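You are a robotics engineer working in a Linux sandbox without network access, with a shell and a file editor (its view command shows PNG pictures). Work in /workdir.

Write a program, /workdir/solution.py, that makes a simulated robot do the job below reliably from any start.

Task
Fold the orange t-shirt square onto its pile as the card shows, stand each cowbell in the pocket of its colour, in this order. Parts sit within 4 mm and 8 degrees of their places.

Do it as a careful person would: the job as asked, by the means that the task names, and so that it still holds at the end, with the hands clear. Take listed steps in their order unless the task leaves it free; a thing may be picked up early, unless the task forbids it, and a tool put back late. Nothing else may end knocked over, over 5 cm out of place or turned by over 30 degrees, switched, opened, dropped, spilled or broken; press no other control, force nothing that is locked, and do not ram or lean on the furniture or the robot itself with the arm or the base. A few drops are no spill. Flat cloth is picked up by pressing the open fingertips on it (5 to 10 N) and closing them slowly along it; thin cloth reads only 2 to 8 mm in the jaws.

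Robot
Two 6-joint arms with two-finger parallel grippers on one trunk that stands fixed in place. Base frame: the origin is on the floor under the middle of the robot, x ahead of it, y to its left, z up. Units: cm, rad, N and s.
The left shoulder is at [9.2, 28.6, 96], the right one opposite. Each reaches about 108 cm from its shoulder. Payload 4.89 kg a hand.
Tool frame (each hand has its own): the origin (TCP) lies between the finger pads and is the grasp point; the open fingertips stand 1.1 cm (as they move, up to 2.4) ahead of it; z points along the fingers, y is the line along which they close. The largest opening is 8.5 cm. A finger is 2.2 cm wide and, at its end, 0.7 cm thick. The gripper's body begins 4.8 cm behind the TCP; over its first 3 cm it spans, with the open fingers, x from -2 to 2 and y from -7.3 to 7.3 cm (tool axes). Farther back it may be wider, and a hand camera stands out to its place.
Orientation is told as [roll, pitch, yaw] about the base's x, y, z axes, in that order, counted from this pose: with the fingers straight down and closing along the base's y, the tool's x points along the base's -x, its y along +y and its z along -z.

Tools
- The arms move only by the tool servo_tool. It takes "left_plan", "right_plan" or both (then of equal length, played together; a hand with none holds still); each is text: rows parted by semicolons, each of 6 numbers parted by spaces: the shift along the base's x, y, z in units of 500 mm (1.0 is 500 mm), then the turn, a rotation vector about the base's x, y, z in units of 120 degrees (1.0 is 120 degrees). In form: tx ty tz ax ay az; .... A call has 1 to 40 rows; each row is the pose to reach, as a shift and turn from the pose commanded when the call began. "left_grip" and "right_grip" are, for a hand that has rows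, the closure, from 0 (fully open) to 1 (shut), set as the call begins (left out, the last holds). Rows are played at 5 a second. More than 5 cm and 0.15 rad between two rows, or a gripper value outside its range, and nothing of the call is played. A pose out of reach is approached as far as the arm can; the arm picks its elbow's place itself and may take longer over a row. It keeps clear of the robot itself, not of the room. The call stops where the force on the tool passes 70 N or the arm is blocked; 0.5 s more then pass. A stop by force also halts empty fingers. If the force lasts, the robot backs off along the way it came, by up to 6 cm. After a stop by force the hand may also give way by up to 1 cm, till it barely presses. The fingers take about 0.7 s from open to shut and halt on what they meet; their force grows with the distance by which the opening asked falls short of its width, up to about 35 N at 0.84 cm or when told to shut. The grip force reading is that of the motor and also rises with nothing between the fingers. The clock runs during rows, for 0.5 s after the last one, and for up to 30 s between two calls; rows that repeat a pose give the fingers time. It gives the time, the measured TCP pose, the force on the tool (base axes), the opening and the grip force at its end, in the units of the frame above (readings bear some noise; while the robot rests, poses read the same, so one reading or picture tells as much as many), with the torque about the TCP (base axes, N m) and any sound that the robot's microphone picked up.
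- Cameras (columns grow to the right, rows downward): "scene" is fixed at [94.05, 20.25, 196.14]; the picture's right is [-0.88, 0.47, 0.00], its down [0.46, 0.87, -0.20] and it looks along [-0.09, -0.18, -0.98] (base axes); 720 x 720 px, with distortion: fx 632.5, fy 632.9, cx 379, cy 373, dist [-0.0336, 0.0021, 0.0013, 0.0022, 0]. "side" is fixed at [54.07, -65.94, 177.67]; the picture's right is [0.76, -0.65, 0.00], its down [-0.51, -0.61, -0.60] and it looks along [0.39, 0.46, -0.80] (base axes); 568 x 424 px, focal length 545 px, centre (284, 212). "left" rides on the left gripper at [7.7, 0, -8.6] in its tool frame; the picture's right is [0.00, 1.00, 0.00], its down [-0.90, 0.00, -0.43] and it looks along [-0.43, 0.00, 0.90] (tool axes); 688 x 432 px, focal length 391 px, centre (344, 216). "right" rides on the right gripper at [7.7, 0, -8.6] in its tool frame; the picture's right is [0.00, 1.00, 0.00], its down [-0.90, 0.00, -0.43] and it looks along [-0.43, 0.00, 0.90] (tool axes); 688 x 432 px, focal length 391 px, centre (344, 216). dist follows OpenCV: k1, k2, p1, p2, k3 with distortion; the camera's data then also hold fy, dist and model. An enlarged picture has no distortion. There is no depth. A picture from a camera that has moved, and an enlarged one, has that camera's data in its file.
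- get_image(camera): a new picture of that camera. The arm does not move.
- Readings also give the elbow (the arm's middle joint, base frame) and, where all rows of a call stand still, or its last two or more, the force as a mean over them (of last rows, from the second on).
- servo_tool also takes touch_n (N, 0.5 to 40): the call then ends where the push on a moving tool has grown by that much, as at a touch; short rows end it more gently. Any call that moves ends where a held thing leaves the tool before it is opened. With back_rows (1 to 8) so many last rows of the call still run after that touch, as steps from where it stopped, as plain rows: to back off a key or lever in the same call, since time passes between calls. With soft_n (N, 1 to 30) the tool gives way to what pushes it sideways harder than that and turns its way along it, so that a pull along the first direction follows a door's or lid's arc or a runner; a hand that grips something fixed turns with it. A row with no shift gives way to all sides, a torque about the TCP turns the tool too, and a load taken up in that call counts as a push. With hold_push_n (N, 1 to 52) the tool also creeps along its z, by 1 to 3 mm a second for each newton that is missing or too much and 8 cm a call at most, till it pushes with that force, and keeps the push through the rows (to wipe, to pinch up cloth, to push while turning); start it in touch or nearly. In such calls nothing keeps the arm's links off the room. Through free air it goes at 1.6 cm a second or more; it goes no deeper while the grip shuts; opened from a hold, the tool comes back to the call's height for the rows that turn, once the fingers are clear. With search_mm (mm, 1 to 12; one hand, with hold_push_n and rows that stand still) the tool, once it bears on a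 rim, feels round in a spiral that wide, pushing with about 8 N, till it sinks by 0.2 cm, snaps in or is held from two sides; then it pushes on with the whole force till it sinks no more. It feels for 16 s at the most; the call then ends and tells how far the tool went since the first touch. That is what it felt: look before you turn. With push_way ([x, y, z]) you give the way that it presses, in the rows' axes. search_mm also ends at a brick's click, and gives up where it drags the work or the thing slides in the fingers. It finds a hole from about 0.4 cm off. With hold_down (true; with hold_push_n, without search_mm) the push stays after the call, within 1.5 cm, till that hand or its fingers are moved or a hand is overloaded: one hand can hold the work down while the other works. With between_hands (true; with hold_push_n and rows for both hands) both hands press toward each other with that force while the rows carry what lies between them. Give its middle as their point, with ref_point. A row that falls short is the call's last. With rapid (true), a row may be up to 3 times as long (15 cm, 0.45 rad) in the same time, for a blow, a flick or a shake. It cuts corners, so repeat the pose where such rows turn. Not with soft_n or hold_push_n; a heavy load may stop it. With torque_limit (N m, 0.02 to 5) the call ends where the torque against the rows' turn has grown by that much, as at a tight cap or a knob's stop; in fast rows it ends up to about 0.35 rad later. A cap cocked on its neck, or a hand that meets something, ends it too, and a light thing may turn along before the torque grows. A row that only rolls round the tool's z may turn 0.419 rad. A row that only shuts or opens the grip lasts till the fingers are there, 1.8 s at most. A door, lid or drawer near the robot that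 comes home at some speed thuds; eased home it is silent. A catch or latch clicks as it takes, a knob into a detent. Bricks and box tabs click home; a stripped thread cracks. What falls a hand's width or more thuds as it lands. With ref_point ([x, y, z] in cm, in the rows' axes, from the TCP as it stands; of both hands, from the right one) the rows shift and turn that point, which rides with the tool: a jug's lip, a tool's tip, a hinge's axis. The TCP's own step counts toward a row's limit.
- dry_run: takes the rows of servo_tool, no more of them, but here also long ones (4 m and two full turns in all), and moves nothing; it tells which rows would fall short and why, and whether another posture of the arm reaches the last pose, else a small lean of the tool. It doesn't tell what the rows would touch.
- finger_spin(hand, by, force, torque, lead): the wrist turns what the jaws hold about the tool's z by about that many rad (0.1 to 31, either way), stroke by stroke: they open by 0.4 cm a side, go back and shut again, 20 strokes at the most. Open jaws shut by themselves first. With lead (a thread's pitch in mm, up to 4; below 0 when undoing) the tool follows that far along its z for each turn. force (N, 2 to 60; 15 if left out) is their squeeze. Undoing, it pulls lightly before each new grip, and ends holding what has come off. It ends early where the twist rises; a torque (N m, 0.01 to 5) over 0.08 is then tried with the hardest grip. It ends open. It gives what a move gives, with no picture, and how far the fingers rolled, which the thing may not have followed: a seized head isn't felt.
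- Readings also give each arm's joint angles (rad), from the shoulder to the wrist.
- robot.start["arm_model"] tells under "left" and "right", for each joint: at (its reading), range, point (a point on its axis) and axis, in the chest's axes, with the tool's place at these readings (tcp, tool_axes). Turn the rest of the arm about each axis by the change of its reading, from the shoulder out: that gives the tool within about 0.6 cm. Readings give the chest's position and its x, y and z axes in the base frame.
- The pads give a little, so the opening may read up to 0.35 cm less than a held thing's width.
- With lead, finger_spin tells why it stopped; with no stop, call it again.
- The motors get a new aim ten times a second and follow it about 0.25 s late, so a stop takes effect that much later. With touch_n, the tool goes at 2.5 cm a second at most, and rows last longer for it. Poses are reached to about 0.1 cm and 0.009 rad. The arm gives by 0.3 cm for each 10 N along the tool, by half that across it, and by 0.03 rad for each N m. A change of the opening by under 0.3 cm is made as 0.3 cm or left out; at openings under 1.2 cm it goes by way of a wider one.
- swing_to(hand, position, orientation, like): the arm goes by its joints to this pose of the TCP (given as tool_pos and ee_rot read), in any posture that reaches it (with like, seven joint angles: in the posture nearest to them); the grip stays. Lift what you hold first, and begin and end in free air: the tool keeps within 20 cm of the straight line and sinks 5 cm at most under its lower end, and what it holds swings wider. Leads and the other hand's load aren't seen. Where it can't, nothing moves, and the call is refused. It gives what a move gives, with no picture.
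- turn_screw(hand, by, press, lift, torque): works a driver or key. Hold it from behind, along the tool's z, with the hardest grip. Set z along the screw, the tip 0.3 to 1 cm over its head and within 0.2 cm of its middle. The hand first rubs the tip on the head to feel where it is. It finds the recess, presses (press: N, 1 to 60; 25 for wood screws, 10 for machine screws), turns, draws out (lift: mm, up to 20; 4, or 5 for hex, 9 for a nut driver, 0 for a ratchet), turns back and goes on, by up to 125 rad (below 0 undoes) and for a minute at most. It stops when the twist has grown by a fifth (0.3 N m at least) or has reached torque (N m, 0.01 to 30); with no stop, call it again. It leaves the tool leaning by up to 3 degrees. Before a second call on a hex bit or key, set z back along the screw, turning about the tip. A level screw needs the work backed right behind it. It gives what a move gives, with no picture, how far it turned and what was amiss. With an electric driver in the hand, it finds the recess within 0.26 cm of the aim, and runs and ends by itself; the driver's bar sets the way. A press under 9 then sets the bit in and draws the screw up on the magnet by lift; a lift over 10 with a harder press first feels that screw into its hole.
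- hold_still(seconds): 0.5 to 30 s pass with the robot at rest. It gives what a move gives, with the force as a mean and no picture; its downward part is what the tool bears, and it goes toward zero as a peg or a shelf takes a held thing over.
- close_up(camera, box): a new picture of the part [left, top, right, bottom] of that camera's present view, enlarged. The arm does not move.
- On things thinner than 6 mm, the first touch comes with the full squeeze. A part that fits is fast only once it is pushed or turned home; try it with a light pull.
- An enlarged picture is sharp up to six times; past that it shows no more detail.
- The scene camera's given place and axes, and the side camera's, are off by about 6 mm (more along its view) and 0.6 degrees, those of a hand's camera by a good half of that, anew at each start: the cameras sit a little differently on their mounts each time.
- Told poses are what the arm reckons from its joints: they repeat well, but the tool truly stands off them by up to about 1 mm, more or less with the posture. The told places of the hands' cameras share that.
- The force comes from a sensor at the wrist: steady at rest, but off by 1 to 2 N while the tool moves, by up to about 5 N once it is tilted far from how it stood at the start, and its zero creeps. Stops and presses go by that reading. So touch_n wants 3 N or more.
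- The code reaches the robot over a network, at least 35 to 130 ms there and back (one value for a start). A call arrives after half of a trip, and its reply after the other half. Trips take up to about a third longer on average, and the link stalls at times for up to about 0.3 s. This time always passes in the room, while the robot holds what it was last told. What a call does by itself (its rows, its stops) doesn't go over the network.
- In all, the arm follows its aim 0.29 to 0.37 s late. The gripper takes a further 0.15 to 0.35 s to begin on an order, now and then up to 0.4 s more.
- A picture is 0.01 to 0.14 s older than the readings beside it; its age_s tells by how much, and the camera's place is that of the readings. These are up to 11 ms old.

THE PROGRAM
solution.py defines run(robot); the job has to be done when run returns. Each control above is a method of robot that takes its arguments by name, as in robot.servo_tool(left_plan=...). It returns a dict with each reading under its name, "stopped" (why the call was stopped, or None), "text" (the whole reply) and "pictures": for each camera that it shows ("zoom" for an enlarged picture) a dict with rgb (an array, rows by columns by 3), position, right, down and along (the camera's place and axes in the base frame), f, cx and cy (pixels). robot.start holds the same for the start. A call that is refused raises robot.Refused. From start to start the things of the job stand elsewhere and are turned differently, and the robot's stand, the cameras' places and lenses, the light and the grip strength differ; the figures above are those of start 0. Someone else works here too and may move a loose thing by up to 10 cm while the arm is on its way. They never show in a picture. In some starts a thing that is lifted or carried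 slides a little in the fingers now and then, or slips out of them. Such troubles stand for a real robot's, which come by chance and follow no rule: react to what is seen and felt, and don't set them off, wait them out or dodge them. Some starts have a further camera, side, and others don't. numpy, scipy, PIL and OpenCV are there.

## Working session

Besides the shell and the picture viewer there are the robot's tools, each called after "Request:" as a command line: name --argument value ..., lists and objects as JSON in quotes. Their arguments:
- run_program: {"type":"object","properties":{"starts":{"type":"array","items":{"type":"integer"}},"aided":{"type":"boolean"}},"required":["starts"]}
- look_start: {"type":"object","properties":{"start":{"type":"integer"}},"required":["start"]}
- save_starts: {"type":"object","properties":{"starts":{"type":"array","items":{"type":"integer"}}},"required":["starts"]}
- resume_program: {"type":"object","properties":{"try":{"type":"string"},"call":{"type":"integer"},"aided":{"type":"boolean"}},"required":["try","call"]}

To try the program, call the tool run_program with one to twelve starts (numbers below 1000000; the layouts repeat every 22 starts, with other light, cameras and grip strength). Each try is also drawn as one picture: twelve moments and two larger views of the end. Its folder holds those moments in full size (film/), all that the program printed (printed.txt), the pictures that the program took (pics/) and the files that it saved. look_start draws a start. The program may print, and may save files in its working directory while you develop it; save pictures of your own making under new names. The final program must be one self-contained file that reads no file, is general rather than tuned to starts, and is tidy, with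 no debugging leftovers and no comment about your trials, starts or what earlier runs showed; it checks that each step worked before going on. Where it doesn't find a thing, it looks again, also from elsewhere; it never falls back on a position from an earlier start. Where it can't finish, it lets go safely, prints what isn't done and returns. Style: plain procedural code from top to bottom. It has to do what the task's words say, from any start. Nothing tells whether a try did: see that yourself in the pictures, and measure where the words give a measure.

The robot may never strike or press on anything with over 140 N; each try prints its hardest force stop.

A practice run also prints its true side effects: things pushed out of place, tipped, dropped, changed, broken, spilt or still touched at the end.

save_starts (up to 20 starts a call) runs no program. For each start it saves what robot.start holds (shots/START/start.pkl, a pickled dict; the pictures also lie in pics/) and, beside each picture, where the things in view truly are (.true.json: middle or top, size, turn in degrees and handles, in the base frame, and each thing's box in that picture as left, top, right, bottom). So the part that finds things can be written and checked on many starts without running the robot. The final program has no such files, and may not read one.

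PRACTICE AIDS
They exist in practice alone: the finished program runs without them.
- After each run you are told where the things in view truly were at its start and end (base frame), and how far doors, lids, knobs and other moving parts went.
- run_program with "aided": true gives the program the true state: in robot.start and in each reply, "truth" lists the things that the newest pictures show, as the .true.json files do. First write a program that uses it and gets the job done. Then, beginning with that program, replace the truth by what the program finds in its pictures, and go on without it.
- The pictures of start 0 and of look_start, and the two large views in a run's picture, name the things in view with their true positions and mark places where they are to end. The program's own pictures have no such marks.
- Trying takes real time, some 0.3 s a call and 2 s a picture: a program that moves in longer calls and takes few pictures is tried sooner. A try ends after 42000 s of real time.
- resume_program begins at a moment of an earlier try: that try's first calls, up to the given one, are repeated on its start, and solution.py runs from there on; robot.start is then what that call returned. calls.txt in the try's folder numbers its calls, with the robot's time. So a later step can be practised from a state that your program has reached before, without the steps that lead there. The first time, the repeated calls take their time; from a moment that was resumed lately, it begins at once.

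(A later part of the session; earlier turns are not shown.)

```bash
cd /workdir && cat src/c_find.py
```

```text
def on_table(places, margin=0.0):
    middle = np.array([TABLE_DEPTH, -TABLE_WIDTH]) / 2
    return to_rectangle(places, middle, 0.0, np.abs(middle)) < -margin


def nearest_colour(chroma, names):
    """For each chroma, the index of the name that it resembles most."""
    return np.linalg.norm(chroma[..., None, :] - np.array([CHROMA[name] for name in names]), axis=-1).argmin(-1)


def chroma_inside(shot, corners):
    """The colour of the part of a picture that these points span. Its palest pixels, the glare, don't count."""
    mask = np.zeros(shot["rgb"].shape[:2], np.uint8)
    cv2.fillConvexPoly(mask, cv2.convexHull(pixels(shot, corners).astype(np.int32)), 1)
    if not mask.any():
        return np.zeros(2)
    rgb = shot["rgb"][mask > 0] + 3.0
    chroma = np.log(rgb[:, ::2] / rgb[:, 1:2]) - state["tint"][shot["camera"]]
    return np.median(chroma[np.argsort(-np.linalg.norm(chroma, axis=1))[:len(chroma) // 2 + 1]], 0)


# ---------------------------------------------------------------- finding the board

def box(middle, yaw, half, height):
    corners = np.array([(1, 1), (-1, 1), (-1, -1), (1, -1)]) * half @ about_z(yaw)[:2, :2].T + middle
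    return np.column_stack([corners, np.full(4, height)])


def pocket_place(board, index):
    return board[0] + (index - 2) * POCKET_PITCH * heading(board[1] + 90)


def board_outline(place, yaw):
    lines = [box(place, yaw, BOARD_HALF, POCKET_FLOOR)]
    for index in range(5):
        lines += [box(pocket_place((place, yaw), index), yaw, half, POCKET_RIM) for half in ((2.4, 1.79), (2.0, 1.42))]
    return np.vstack([pieces(line, True, 0.5) for line in lines])


def fit_board(shot, board, span):
    """The board's middle and yaw (across its length) near a guess, or None."""
    score, place, yaw = best_fit(shot, board_outline, board[0], board[1] + np.arange(-3, 4) * 2.0, span, 0.2)
    return (place, yaw) if score > 0.33 else None


def spot_board(shot):
    """Searches a whole picture for the board: a bar of its size that is not coloured like the table."""
    view = plan_view(shot, (30, -45), (40, 55), 2.0, 2)
    odd = (view["seen"] & on_table(view["places"], -1) & (np.linalg.norm(view["chroma"], axis=-1) > 0.22)).astype(np.float32)
    window = grid(16, 0.5)[:, 1::-1].reshape(65, 65, 2)
    best = (0.0,)
    for yaw in range(0, 180, 5):
        gap = to_rectangle(window, np.zeros(2), yaw, BOARD_HALF)
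        inside, around = gap < -0.3, (gap > 0.5) & (gap < 2.5)
        scores = cv2.filter2D(odd, -1, (inside / inside.sum() - around / around.sum()).astype(np.float32))
        if scores.max() > best[0]:
            best = scores.max(), view["places"].reshape(-1, 2)[scores.argmax()], yaw
    return fit_board(shot, best[1:], 2.0) if best[0] > 0.55 else None


def pocket_colours(shot, board):
    """The pockets' colours along the board, or None unless they are the five of the bells."""
    chroma = [chroma_inside(shot, box(pocket_place(board, index), board[1], (1.5, 1.0), 2.1)) for index in range(5)]
    names = [COLOURS[index] for index in nearest_colour(np.array(chroma), COLOURS)]
    return names if len(set(names)) == 5 else None


# ---------------------------------------------------------------- finding the bells

def bell_rings():
    """Points on the bell's mouth, shoulder and crown; x is its long side and z runs up to its loop."""
    angles = np.radians(np.arange(0, 360, 15))
    oval = np.column_stack([np.sign(part) * np.abs(part) ** 0.59 for part in (np.cos(angles), np.sin(angles))] + [np.ones(24)])
    return np.vstack([oval * ring for ring in ((1.81, 1.25, 0.0), (1.42, 0.99, 4.0), (1.24, 0.88, 4.4))])


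BELL_BODY = bell_rings()
BELL_LOOP = np.array([(-0.86, 0, 4.5), (-0.86, 0, 5.52), (-0.61, 0, 5.77), (0.61, 0, 5.77), (0.86, 0, 5.52), (0.86, 0, 4.5)])
LYING = Rotation.from_euler("zy", [90, 94], degrees=True).as_matrix()


def bell_pose(place, yaw, floor=0.0, lying=False):
    """The pose of the middle of the mouth of a bell that stands or lies at this place."""
    turn = about_z(yaw) @ LYING if lying else about_z(yaw)
    return np.array([*(place - 2.95 * turn[:2, 2]), floor + 1.25 * lying]), turn


def bell_place(pose):
    return pose[0][:2] + 2.95 * pose[1][:2, 2]


def stands(pose):
    return pose[1][2, 2] > 0.9


def bell_outline(shot, pose):
    body, loop = (points @ pose[1].T + pose[0] for points in (BELL_BODY, BELL_LOOP))
    hull = cv2.convexHull(pixels(shot, body).astype(np.float32), returnPoints=False)[:, 0]
    wire = pieces(loop)
    across = np.cross(wire[:, 1] - wire[:, 0], wire[:, 0] - shot["position"])
    across = 0.15 * (across / np.linalg.norm(across, axis=1, keepdims=True))[:, None]
    crown = [pieces(body[-24:], True)] if stands(pose) else []
    return np.vstack([pieces(body[hull], True), wire + across, wire - across, *crown])


def bell_colour(shot, pose):
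    core = (BELL_BODY * (0.7, 0.7, 0.8) + (0, 0, 0.6)) @ pose[1].T + pose[0]
    names = (*COLOURS, "cloth")
    return names[nearest_colour(chroma_inside(shot, core), names)]


def fit_bell(shot, place, span, floor=0.0, lay=False):
    """The score and pose of the bell that fits best near a place; in doubt it stands or lies as it did before."""
    fits = []
    for lying in (False, True):
        score, found, yaw = best_fit(shot, lambda at, yaw: bell_outline(shot, bell_pose(at, yaw, floor, lying)),
                                     place, np.arange(0, 180 + 180 * lying, 15.0), span, 0.2)
        fits.append((score * (1.0 if lying == lay else 0.85), bell_pose(found, yaw, floor, lying)))
    return max(fits, key=lambda fit: fit[0])


def spot_bell(shot, colour, middle, half):
    """Searches a part of the table for a bell: tries its outline on each patch that has its colour."""
    view = plan_view(shot, middle, half, 2.2, 4)
    to_board = to_rectangle(view["places"], *state["board"], BOARD_HALF)
    free = ~grown(~view["seen"], 5) & on_table(view["places"], -1) & (to_board > 0.6)
    kinds = nearest_colour(view["chroma"], CHROMA)
    patches = kinds == COLOURS.index(colour)
    if colour == "silver":
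        ground = cv2.medianBlur((view["light"] * 40).astype(np.uint8), 31) / 40
        patches &= ~grown(opened(~patches, 3), 5)
        patches &= (np.abs(view["light"] - ground) > 0.25) | (view["chroma"][..., 0] > 0.13)
    lay = colour in state["bells"] and not stands(state["bells"][colour])
    fits = [fit_bell(shot, view["places"][patch].mean(0), 1.8, lay=lay)
            for patch in blobs(grown(opened(patches & free, 2), 3), 18)[:5]]
    fits = [fit for fit in fits if fit[0] > 0.38 and bell_colour(shot, fit[1]) == colour]
    return max(fits, key=lambda fit: fit[0], default=(0.0, None))


# ---------------------------------------------------------------- finding cloth

def cloth_mask(view):
    """Where a view shows orange cloth, its print included."""
    red, blue, scale = view["chroma"][..., 0], view["chroma"][..., 1], view["scale"]
    inland = on_table(view["behind"], TABLE_RIM + 0.7) & view["seen"]
    warm = (red > 0.42) & (blue < -0.3) & (inland | (red + blue / 3 > 0.4))
    orange = opened(warm & view["seen"] & (nearest_colour(view["chroma"], ("cloth", "gold", "red")) == 0), 0.5 * scale)
    if orange.any():
        pale = (red > 0.25) & (red + blue > 0.04) & (view["light"] > np.median(view["light"][orange]) + 0.3)
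        orange |= opened(pale, 0.4 * scale) & grown(orange, 6 * scale)
    gaps = ~grown(~grown(orange, 5 * scale), 5 * scale)
    printed = (np.linalg.norm(view["chroma"], axis=-1) > 0.17) & inland
    return opened(orange | opened(gaps & printed, 0.5 * scale), 0.5 * scale)


def outline_of(view, mask):
    contour = max(cv2.findContours(mask.astype(np.uint8), cv2.RETR_EXTERNAL, cv2.CHAIN_APPROX_NONE)[0], key=len)[:, 0]
    return view["places"][contour[:, 1], contour[:, 0]]


def rectangle_of(outline, near_yaw=0.0):
    """The smallest rectangle round an outline as middle, yaw and half sizes; of its four yaws, the nearest."""
    yaw = near_yaw + wrap(cv2.minAreaRect(outline.astype(np.float32))[2] - near_yaw, 90)
    local = outline @ about_z(yaw)[:2, :2]
    return about_z(yaw)[:2, :2] @ (local.max(0) + local.min(0)) / 2, yaw, np.ptp(local, axis=0) / 2


def cloth_bodies(shot):
    """The outlines of the bulky pieces of cloth in a picture, largest first."""
    view = plan_view(shot, (21, -75), (24, 48), 3.0, 3)
    mask = cloth_mask(view)
    for hole in blobs(~mask, 1)[1:]:
        mask |= hole
    return [outline_of(view, part) for part in blobs(opened(mask, 9 * 3), 120 * 9)]


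def shirt_outline(shot, middle, half, height):
    """The outline of the loose shirt, or None."""
    view = plan_view(shot, middle, half, height, 6)
    places = view["places"]
    apart = (to_rectangle(places, *state["pile"]) > 0.8) & (to_rectangle(places, *state["board"], BOARD_HALF) > 1.0)
    parts = blobs(opened(cloth_mask(view) & apart, 7), 150 * 36)
    return outline_of(view, parts[0]) if parts else None


def heap_ends(outline):
    """The corner of the sleeve that sticks out beside the heap's deepest notch, and the tip opposite to it."""
    hull = np.sort(cv2.convexHull(outline.astype(np.float32), returnPoints=False)[:, 0])
    bays = [np.take(outline, range(a, b + 1), 0, mode="wrap") for a, b in zip(hull, [*hull[1:], hull[0] + len(outline)])]
    bay = max(bays, key=lambda points: to_segment(points, points[0], points[-1]).sum())
    middle = outline.mean(0)
    sleeve = max(bay[0], bay[-1], key=lambda end: wrap(bearing(end - middle) - bearing(bay.mean(0) - middle)))
    axis = bearing(middle - sleeve)
    return outline[np.argmin(outline @ heading(axis - 15))], outline[np.argmax(outline @ heading(axis + 12))]


def pile_rectangle(shot, middle, height):
    """The pile's top as a rectangle whose yaw points from the print to the collar, or None."""
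    view = plan_view(shot, middle, 26, height - 0.8, 5)
    mask = cloth_mask(view)
    for hole in blobs(~mask, 1)[1:]:
        mask |= hole
    parts = [rectangle_of(outline_of(view, part)) for part in blobs(opened(mask, 9 * 5), 250 * 25)]
    if not parts:
        return None
    middle, yaw, half = min(parts, key=lambda part: np.linalg.norm(part[0] - middle))
    inside = to_rectangle(view["places"], middle, yaw, half) < -1.5
    printed = view["places"][inside & (view["chroma"][..., 0] < 0.4)]
    yaws = yaw + np.array([0, 180]) + 90 * (half[1] > half[0])
    away = middle - printed.mean(0) if len(printed) else heading(0)
    return middle, wrap(max(yaws, key=lambda angle: away @ heading(angle))), np.sort(half)[::-1]


# ---------------------------------------------------------------- surveys

def spot_bell_on_board(shot, colour):
    fits = [fit_bell(shot, pocket_place(state["board"], index), 3.0, POCKET_RIM - 0.3) for index in range(5)]
    fits = [fit for fit in fits if fit[0] > 0.38 and bell_colour(shot, fit[1]) == colour]
    return max(fits, key=lambda fit: fit[0], default=(0.0, None))


def survey(shot=None):
    """Finds the board and every bell that isn't in its pocket, from further viewpoints while one is missing."""
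    views = [((16, -24), 54, 0.0), ((42, -24), 50, 0.0), ((18, -56), 50, None), ((10, -12), 36, None),
             ((10, -38), 36, None), ((30, -12), 36, None), ((30, -38), 36, None), ((22, -85), 50, None)]
    board, bells = None, {}
    for index, (place, distance, yaw) in enumerate(views):
        if index or shot is None:
            shot = look(place, distance, yaw=yaw)
        if board is None:
            board = spot_board(shot)
            if board is None:
                continue
            note_board(shot, board)
            bells = {colour: pocket_pose(colour) for colour in state["seated"]}
        for colour in set(COLOURS) - set(bells):
            pose = spot_bell(shot, colour, place, (30, 40))[1]
            if pose is None and index in (3, 4, 5, 6):
                pose = spot_bell_on_board(shot, colour)[1]
            if pose is not None:
                bells[colour] = pose
        if len(bells) == len(COLOURS):
            break
    if board is None or "pockets" not in state:
        raise Trouble("the board with the pockets cannot be found")
    state["bells"] = bells


def note_board(shot, board):
    """Keeps the board's pose, always counted from the same end, and on first sight its pockets' colours."""
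    if "pockets" in state:
        board = board[0], state["board"][1] + wrap(board[1] - state["board"][1], 180)
    elif pocket_colours(shot, board):
        state["pockets"] = pocket_colours(shot, board)
    state["board"] = board


def pocket_pose(colour):
    return bell_pose(pocket_place(state["board"], state["pockets"].index(colour)), state["board"][1], POCKET_FLOOR)


def survey_cloth():
    """Finds the pile and the loose shirt; the pile is the bigger of the two."""
    for place, distance in (((20, -80), 54), ((18, -70), 60), ((22, -95), 50)):
        bodies = cloth_bodies(look(place, distance, yaw=0.0, hand="right"))
        if len(bodies) >= 2:
            state["pile"], state["heap"] = rectangle_of(bodies[0]), bodies[1]
            return
    raise Trouble("the shirt and its pile cannot be found")


def first_survey():
    """Finds the table, puts the frame on its corner as a hand's camera sees it, and finds the things."""
    if not find_table(state["robot"].start["pictures"]["scene"]):
        travel({})
        if not find_table(state["robot"].get_image(camera="scene")["pictures"]["scene"]):
            raise Trouble("the table cannot be found")
    shot = look((16, -24), 54, yaw=0.0)
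    edges = table_edge(plan_view(shot, (0, -25), (7, 22)), 0), table_edge(plan_view(shot, (22, 0), (18, 7)), 1)
    shift = np.array([offset if length > 12 else 0.0 for offset, length in edges])
    shift_frame(shift)
    survey(dict(shot, position=shot["position"] - (*shift, 0)))
    survey_cloth()
```

```bash
cd /workdir && cat src/d_things.py
```

```text
# ---------------------------------------------------------------- room for the hand

def slab(middle, yaw, half, height):
    """Points all over a level rectangle."""
    local = np.stack(np.meshgrid(*[np.linspace(-size, size, int(2 * size) + 2) for size in half]), -1).reshape(-1, 2)
    return np.column_stack([local @ about_z(yaw)[:2, :2].T + middle, np.full(len(local), height)])


def obstacles(without):
    """Points on all things on the table but one."""
    bell = np.vstack([BELL_BODY[::2], (BELL_BODY[:24:2] + BELL_BODY[24:48:2]) / 2, BELL_LOOP])
    parts = [bell @ pose[1].T + pose[0] for colour, pose in state["bells"].items() if colour != without]
    parts.append(slab(*state["pile"], PILE_HEIGHT + 2.5))
    if without != "board":
        parts += [slab(*state["board"], BOARD_HALF, height) for height in (1.2, POCKET_RIM)]
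    if "heap" in state:
        middle = state["heap"].mean(0)
        parts += [np.insert(middle + (state["heap"][::2] - middle) * size, 2, height, 1)
                  for size, height in ((1.3, 0.8), (1.0, 3.0), (0.8, 6.0))]
    return np.vstack(parts)


def hand_boxes(width):
    """Middles and half sizes of boxes round the pads, the links, the body, the wrist and the camera."""
    ahead = tips_ahead(width)
    return (np.array([(0, 0, ahead - 1.9), (0, 0, ahead - 5.5), (0, 0, -6.4), (0, 0, -18), (7.0, 0, -9.5)]),
            np.array([(1.1, width / 2 + 0.75, 1.9), (1.4, width / 2 + 2.5, 1.7), (2.0, 5.6 + width / 5, 1.6),
                      (4.2, 4.4, 10), (2.8, 3.0, 2.2)]))


def over_table(pose, width):
    middles, halves = hand_boxes(width)
    return (pose[0][2] + middles @ pose[1][2] - halves @ np.abs(pose[1][2])).min()


def has_room(hand, pose, width, points):
    """Whether the hand reaches a pose and touches neither the table nor any of the points there."""
    if lean_of(pose[1]) > 56 or over_table(pose, width) < 0.15 or not reaches(hand, pose):
        return False
    middles, halves = hand_boxes(width)
    local = (points[np.linalg.norm(points - pose[0], axis=1) < 22] - pose[0]) @ pose[1]
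    return np.linalg.norm(np.maximum(np.abs(local[:, None] - middles) - halves, 0), axis=-1).min(initial=9) > 0.4


def awkwardness(hand, pose):
    """A cost for a pose: rolled far, near the end of the reach or over on the other arm's side."""
    spare, roll, _ = posture(hand, pose)
    return max(0, abs(roll) - 60) / 20 + max(0, 6 - spare) / 2 + 3 * (hand != nearer_hand(pose[0][:2]))


# ---------------------------------------------------------------- carrying bells

def bell_grasps(pose):
    """Ways to hold a bell, the best first, as hand, pose and the bell's width between the fingers."""
    if stands(pose):
        yaw = bearing(pose[1][:, 0])
        kinds = [(yaw + turn, lean, along, (2.5, 3.6)[turn % 180 > 0], 4 * (turn % 180 > 0) + abs(lean) / 6 + 3 * (along > 3))
                 for turn in (0, 90, 180, 270) for lean in (0, 14, -14, 26, -26, 36) for along in (2.7, 3.6)]
    else:
        mouth = bearing(-pose[1][:, 2])
        kinds = [(mouth + turn, lean, 2.4, 3.6, cost) for turn, lean, cost in (
            (0, 37, 0), (180, -50, 0), (0, 0, 5), (180, 0, 5), (0, 20, 8), (180, 25, 8), (180, 37, 10))]
    found = []
    for yaw, lean, along, width, cost in kinds:
        turn, point = grip_turn(yaw, lean), pose[0] + along * pose[1][:, 2]
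        grasp = tips_at(point, point[2], turn, width - 0.4)
        floor = pose[0][2] - 1.25 * (not stands(pose))
        grasp = backed(grasp, -1.0 + max(0.0, floor + 0.3 - over_table(backed(grasp, -1.0), 2.5)) / -turn[2, 2])
        found += [(cost + awkwardness(hand, grasp), hand, grasp, width) for hand in HANDS if reaches(hand, grasp)]
    return [way[1:] for way in sorted(found, key=lambda way: way[0])]


def plan_carry(colour, goals):
    """The hand, its grasp, the bell's width and the first of the goals that it can be taken to, or None."""
    pose, points = state["bells"][colour], obstacles(colour)
    for hand, grasp, width in bell_grasps(pose):
        if has_room(hand, grasp, width + 2.0, points) and reaches(hand, backed(grasp, 8)):
            for goal in goals:
                there = carried(grasp, pose, goal)
                if has_room(hand, there, width + 1.1, points) and reaches(hand, shifted(there, UP * 8)):
                    return hand, grasp, width, goal
    return None


def pick_bell(colour, goals):
    """Looks at a bell from just above and takes it. Returns the plan for it, or None if it isn't in the hand."""
    hand, grasp, width, _ = plan_carry(colour, goals)
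    travel({hand: backed(grasp, 8)}, {hand: OPEN})
    shot, old = take(hand), state["bells"][colour]
    score, pose = fit_bell(shot, bell_place(old), 3.0, old[0][2] - 1.25 * (not stands(old)), not stands(old))
    if score < 0.36:
        return None
    state["bells"][colour] = pose
    plan = plan_carry(colour, goals) if stands(pose) == stands(old) else None
    if plan is None:
        return None
    hand, grasp, width, _ = plan
    if angle_between(grasp, state["aim"][hand]) > 17 or hand != shot["camera"]:
        travel({hand: backed(grasp, 8)})
    move(hand, [backed(grasp, 6)], widths={hand: width + 2.0}, hold=2)
    if move(hand, [grasp], step=0.5, hold=1, touch_n=6):
        set_fingers({hand: 0.0}, 4)
        if width - 1.4 < opening(hand) < width + 0.2:
            return plan
    let_go_of_bell(hand, width)
    return None


def let_go_of_bell(hand, width):
    set_fingers({hand: width + 1.1}, 3)
    move(hand, [backed(state["aim"][hand], 5), raised(backed(state["aim"][hand], 5))], step=3)


def carry_height(colour, start, end):
    """How far above the table a carried bell stays clear of what stands along its way."""
    points = obstacles(colour)
    beside = to_segment(points[:, :2], start, end)
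    return 1.5 + max(points[beside < 4.5, 2].max(initial=0), points[beside < 11, 2].max(initial=0) - 4)


def lower_bell(hand, pose):
    """Lowers the held bell till it touches. Returns how far above the pose that is, or None if nothing is there."""
    if move(hand, [shifted(pose, UP * 1.1)], step=0.5, touch_n=6):
        if move(hand, [shifted(pose, -UP * 0.7)], step=0.2, touch_n=4):
            return None
    return measured(hand)[0][2] - pose[0][2]


def held_bell(shot, hand, expected):
    """The pose of the bell in the hand, which may have slid or swung between the pads."""
    position, turn = measured(hand)
    shifts = grid(1.0, 0.05)[:, [0, 2, 1]] @ turn.T
    best = (0.3, expected)
    for swing in range(-24, 25, 2):
        swung = Rotation.from_rotvec(turn[:, 1] * np.radians(swing)).as_matrix()
        pose = carried(expected, (position, turn), (position, swung @ turn))
        scores = edge_match(shot, bell_outline(shot, pose), shifts) - 0.15 * np.abs(shifts @ turn[:, 0])
        if scores.max() > best[0]:
            best = scores.max(), shifted(pose, shifts[scores.argmax()])
    return best[1]


def carry_bell(colour, goals, into_pocket=False):
    """Takes a bell to the first of the goals that it can get to. Tells whether it was set down there."""
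    plan = pick_bell(colour, goals)
    if plan is None:
        return False
    hand, grasp, width, goal = plan
    pose = state["bells"][colour]
    there = carried(grasp, pose, goal)
    height = carry_height(colour, bell_place(pose), bell_place(goal)) + 1.5 * (not stands(pose))
    way = [shifted(grasp, UP * max(1.5, height - pose[0][2])), shifted(there, UP * max(2.2, height - goal[0][2]))]
    done = move(hand, way + [shifted(there, UP * 2.2)], step=3, hold=1) and opening(hand) > 1.0
    if done and into_pocket:
        done = seat_held_bell(hand, colour, carried(pose, grasp, measured(hand)), goal)
    elif done:
        done = lower_bell(hand, there) is not None
    if not done and opening(hand) > 1.0:
        move(hand, [shifted(state["aim"][hand], -UP * 12)], step=0.4, touch_n=4)
    let_go_of_bell(hand, width)
    return done


def seat_held_bell(hand, colour, expected, goal):
    """Measures the held bell and the board in one picture, then feels the bell into its pocket."""
    shot = take(hand)
    board = fit_board(shot, state["board"], 0.8)
    if board is not None:
        note_board(shot, board)
    yaw = state["board"][1] + 180 * (goal[1][:2, 0] @ heading(state["board"][1]) < 0)
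    goal = pocket_pose(colour)[0], about_z(yaw)
    there = carried(measured(hand), held_bell(shot, hand, expected), goal)
    there = carried(state["aim"][hand], measured(hand), there)
    for offset in ((0, 0), (0.25, 0), (-0.25, 0), (0, 0.25), (0, -0.25), (0.3, 0.3), (-0.3, -0.3), (0.3, -0.3), (-0.3, 0.3)):
        pose = shifted(there, goal[1] @ (*offset, 0))
        move(hand, [shifted(pose, UP * 1.2)], step=1, hold=1)
        gap = lower_bell(hand, pose)
        if gap is None or gap < 0.25:
            return gap is not None
        move(hand, [shifted(state["aim"][hand], UP * 0.7)])
    return False


def gap_to(areas, places):
    return np.min([to_rectangle(places, *area) for area in areas], axis=0)


def free_spots(colour, keep_off, near):
    """Places to set a bell down outside some areas: those near a place and with room round them first."""
    places = grid(34, 1.5)[:, :2] + (34, -34)
    points = obstacles(colour)
    room = np.min(np.linalg.norm(places[:, None] - points[points[:, 2] < 2, :2], axis=-1), 1)
    reach = np.min([np.linalg.norm(places - state["shoulder"][hand][:2], axis=1) for hand in HANDS], 0)
    good = on_table(places, 3.0) & (room > 3.2) & (gap_to([(*state["board"], BOARD_HALF), *keep_off], places) > 3.2)
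    cost = np.linalg.norm(places - near, axis=1) + 3 * np.maximum(0, 7 - room) + 2 * np.maximum(0, np.abs(reach - 70) - 16)
    return places[good][np.argsort(cost[good])][:40]


def set_aside(colour, keep_off, near=None):
    """Stands a bell on a free spot. One that lies so that it can't be stood up is first turned round."""
    pose = state["bells"][colour]
    spots = free_spots(colour, keep_off, bell_place(pose) if near is None else near)
    yaw = bearing(pose[1][:, 0] if stands(pose) else -pose[1][:, 2])
    turns = (0, 30, -30, 60, -60, 90, -90, 120, -120, 150, -150, 180)
    choices = [[bell_pose(spot, yaw + 90 * (not stands(pose)) + turn) for spot in spots for turn in turns]]
    if not stands(pose):
        inward = bearing(state["shoulder"][nearer_hand(bell_place(pose))][:2] - bell_place(pose))
        choices.append([bell_pose(spot, inward + turn, lying=True) for spot in spots for turn in turns[:5]])
    for goals in choices:
        if plan_carry(colour, goals):
            carry_bell(colour, goals)
            return True
    return False


# ---------------------------------------------------------------- sliding the board

def board_way(start, end):
    return [(start[0] + (end[0] - start[0]) * share, start[1] + (end[1] - start[1]) * share) for share in np.linspace(0, 1, 9)]


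def swept(start, end, offset):
    """The areas that the board, and a hand that holds it this far from its middle, pass over."""
    way = board_way(start, end)
    return ([(*board, BOARD_HALF) for board in way]
            + [(middle + offset * heading(yaw + 90), yaw, np.array([6.6, 1.5])) for middle, yaw in way])


def plan_slide(goal, points):
    """The hand, the offset of its grasp and its poses for sliding the board to a goal: past the fewest bells."""
    bells = np.array([bell_place(pose) for pose in state["bells"].values()])
    plans = []
    for offset in (0, 2.7, -2.7, 5.4, -5.4, 8.1, -8.1, 10.8, -10.8):
        hits = np.sum(gap_to(swept(state["board"], goal, offset), bells) < 2.4)
        for hand, side, lean in ((hand, side, lean) for hand in HANDS for side in (90, -90) for lean in (0, 18, 32)):
            poses = [tips_at(middle + offset * heading(yaw + 90), 0.5 + 0.018 * lean, grip_turn(yaw + side, lean), 6.6)
                     for middle, yaw in board_way(state["board"], goal)]
            if all(has_room(hand, pose, OPEN - 0.5, points) for pose in poses[::4]):
                cost = 10 * hits + abs(offset) / 3 + lean / 6 + max(awkwardness(hand, pose) for pose in poses[::4])
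                plans.append((cost, hand, offset, poses))
    return min(plans, key=lambda plan: plan[0])[1:] if plans else None


def slide_board(goal):
    """Looks at the board from just above, takes it across its width and slides it along the table."""
    hand, _, poses = plan_slide(goal, np.empty((0, 3)))
    travel({hand: backed(poses[0], 14)}, {hand: OPEN})
    shot = take(hand)
    board = fit_board(shot, state["board"], 1.0)
    if board is None:
        return
    note_board(shot, board)
    hand, _, poses = plan_slide(goal, np.empty((0, 3)))
    travel({hand: backed(poses[0], 7)}, {hand: OPEN - 0.5})
    if move(hand, poses[:1], step=0.5, touch_n=6):
        set_fingers({hand: 6.0}, 3)
        if opening(hand) > 6.15:
            move(hand, poses, step=1.5, hold=1)
    set_fingers({hand: OPEN - 0.5}, 3)
    move(hand, [backed(state["aim"][hand], 7)])


def board_refuge(area):
    """The place outside an area to which the board is slid with the least ado."""
    middle, yaw = state["board"]
    shifts = grid(40, 1.0)[:, :2]
    shifts = shifts[on_table(middle + shifts, 4.0)]
    bells = np.array([bell_place(pose) for pose in state["bells"].values()])
    staying = bells[to_rectangle(bells, *area) > 3.0]
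    reach = np.min([np.linalg.norm(middle + shifts - state["shoulder"][hand][:2], axis=1) for hand in HANDS], 0)
    best = (np.inf,)
    for turn in range(-90, 91, 10):
        rim = pieces(box(middle, yaw + turn, BOARD_HALF, 0), True, 2.0)[:, 0, :2] + shifts[:, None]
        overhang = np.maximum(rim[..., 1].max(1), -3 * rim[..., 0].min(1)).clip(0)
        hits = np.zeros((len(shifts), len(staying)), bool)
        for share in np.linspace(0, 1, 6):
            hits |= to_rectangle(staying - share * shifts[:, None], middle, yaw + share * turn, BOARD_HALF) < 2.4
        cost = np.linalg.norm(shifts, axis=1) + abs(turn) / 4 + 8 * hits.sum(1) + 1.5 * overhang + 2 * (reach - 88).clip(0)
        cost[(to_rectangle(rim, *area).min(1) < 0.7) | (overhang > 7.5)] = np.inf
        if cost.min() < best[0]:
            best = cost.min(), middle + shifts[cost.argmin()], yaw + turn
    if np.isinf(best[0]):
        raise Trouble("there is no room on the table to fold the shirt")
    return best[1:]


def arrange(goal_of_board, keep_off):
    """Slides the board to where the function goal_of_board says, and takes the bells out of its way and the areas."""
    for _ in range(16):
        goal, areas = goal_of_board(), []
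        if goal is not None:
            plan = plan_slide(goal, np.empty((0, 3)))
            if plan is None:
                raise Trouble("the board is out of reach")
            areas = swept(state["board"], goal, plan[1])
        blocking = [colour for colour, pose in state["bells"].items()
                    if areas and gap_to(areas, bell_place(pose)) < 2.4 or keep_off and gap_to(keep_off, bell_place(pose)) < 2.6]
        if blocking:
            if not any(set_aside(colour, areas + keep_off) for colour in blocking):
                raise Trouble("a cowbell is in the way and cannot be moved")
        elif goal is not None:
            slide_board(goal)
        else:
            return
        survey()
    raise Trouble("the board and the cowbells don't get to their places")


def clear_area(area):
    def refuge():
        inside = to_rectangle(slab(*state["board"], BOARD_HALF, 0)[:, :2], *area).min() < -0.3
        if inside and "board's home" not in state:
            state["board's home"] = state["board"]
        return board_refuge(area) if inside else None

    arrange(refuge, [area])


def put_board_back():
    def home():
        middle, yaw = state.get("board's home", state["board"])
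        astray = np.linalg.norm(middle - state["board"][0]) > 1.5 or abs(yaw - state["board"][1]) > 6
        return (middle, yaw) if astray else None

    arrange(home, [])


# ---------------------------------------------------------------- the bells into their pockets

def check_pockets():
    """Looks at the board from close by and notes which bells stand in their pockets."""
    shot = look(state["board"][0], 34, 12, min(state["board"][1] + np.array([0, 180]), key=lambda yaw: abs(wrap(
        yaw - bearing(state["board"][0] - state["shoulder"][nearer_hand(state["board"][0])][:2])))))
    board = fit_board(shot, state["board"], 1.0) or spot_board(shot)
    if board is None:
        return False
    note_board(shot, board)
    for colour in list(state["seated"]):
        goal = pocket_pose(colour)
        score, pose = fit_bell(shot, bell_place(goal), 1.0, POCKET_FLOOR)
        off, turned = np.linalg.norm(pose[0] - goal[0]), abs(wrap(bearing(pose[1][:, 0]) - board[1], 180))
        if score < 0.35 or not stands(pose) or off > 0.4 or turned > 9 or bell_colour(shot, pose) != colour:
            state["seated"].remove(colour)
    return True


def seat_bells():
    for _ in range(24):
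        waiting = [colour for colour in COLOURS if colour not in state["seated"] and colour in state["bells"]]
        if not waiting:
            if check_pockets() and len(state["seated"]) == len(COLOURS):
                return
        for colour in waiting:
            pocket = pocket_pose(colour)
            goals = [pocket, (pocket[0], about_z(180) @ pocket[1])]
            if stands(state["bells"][colour]) and plan_carry(colour, goals):
                if carry_bell(colour, goals, into_pocket=True):
                    state["seated"].add(colour)
                break
        else:
            any(set_aside(colour, [], state["board"][0]) for colour in waiting)
        survey()
    raise Trouble("not in their pockets: " + ", ".join(sorted(set(COLOURS) - state["seated"])))
```

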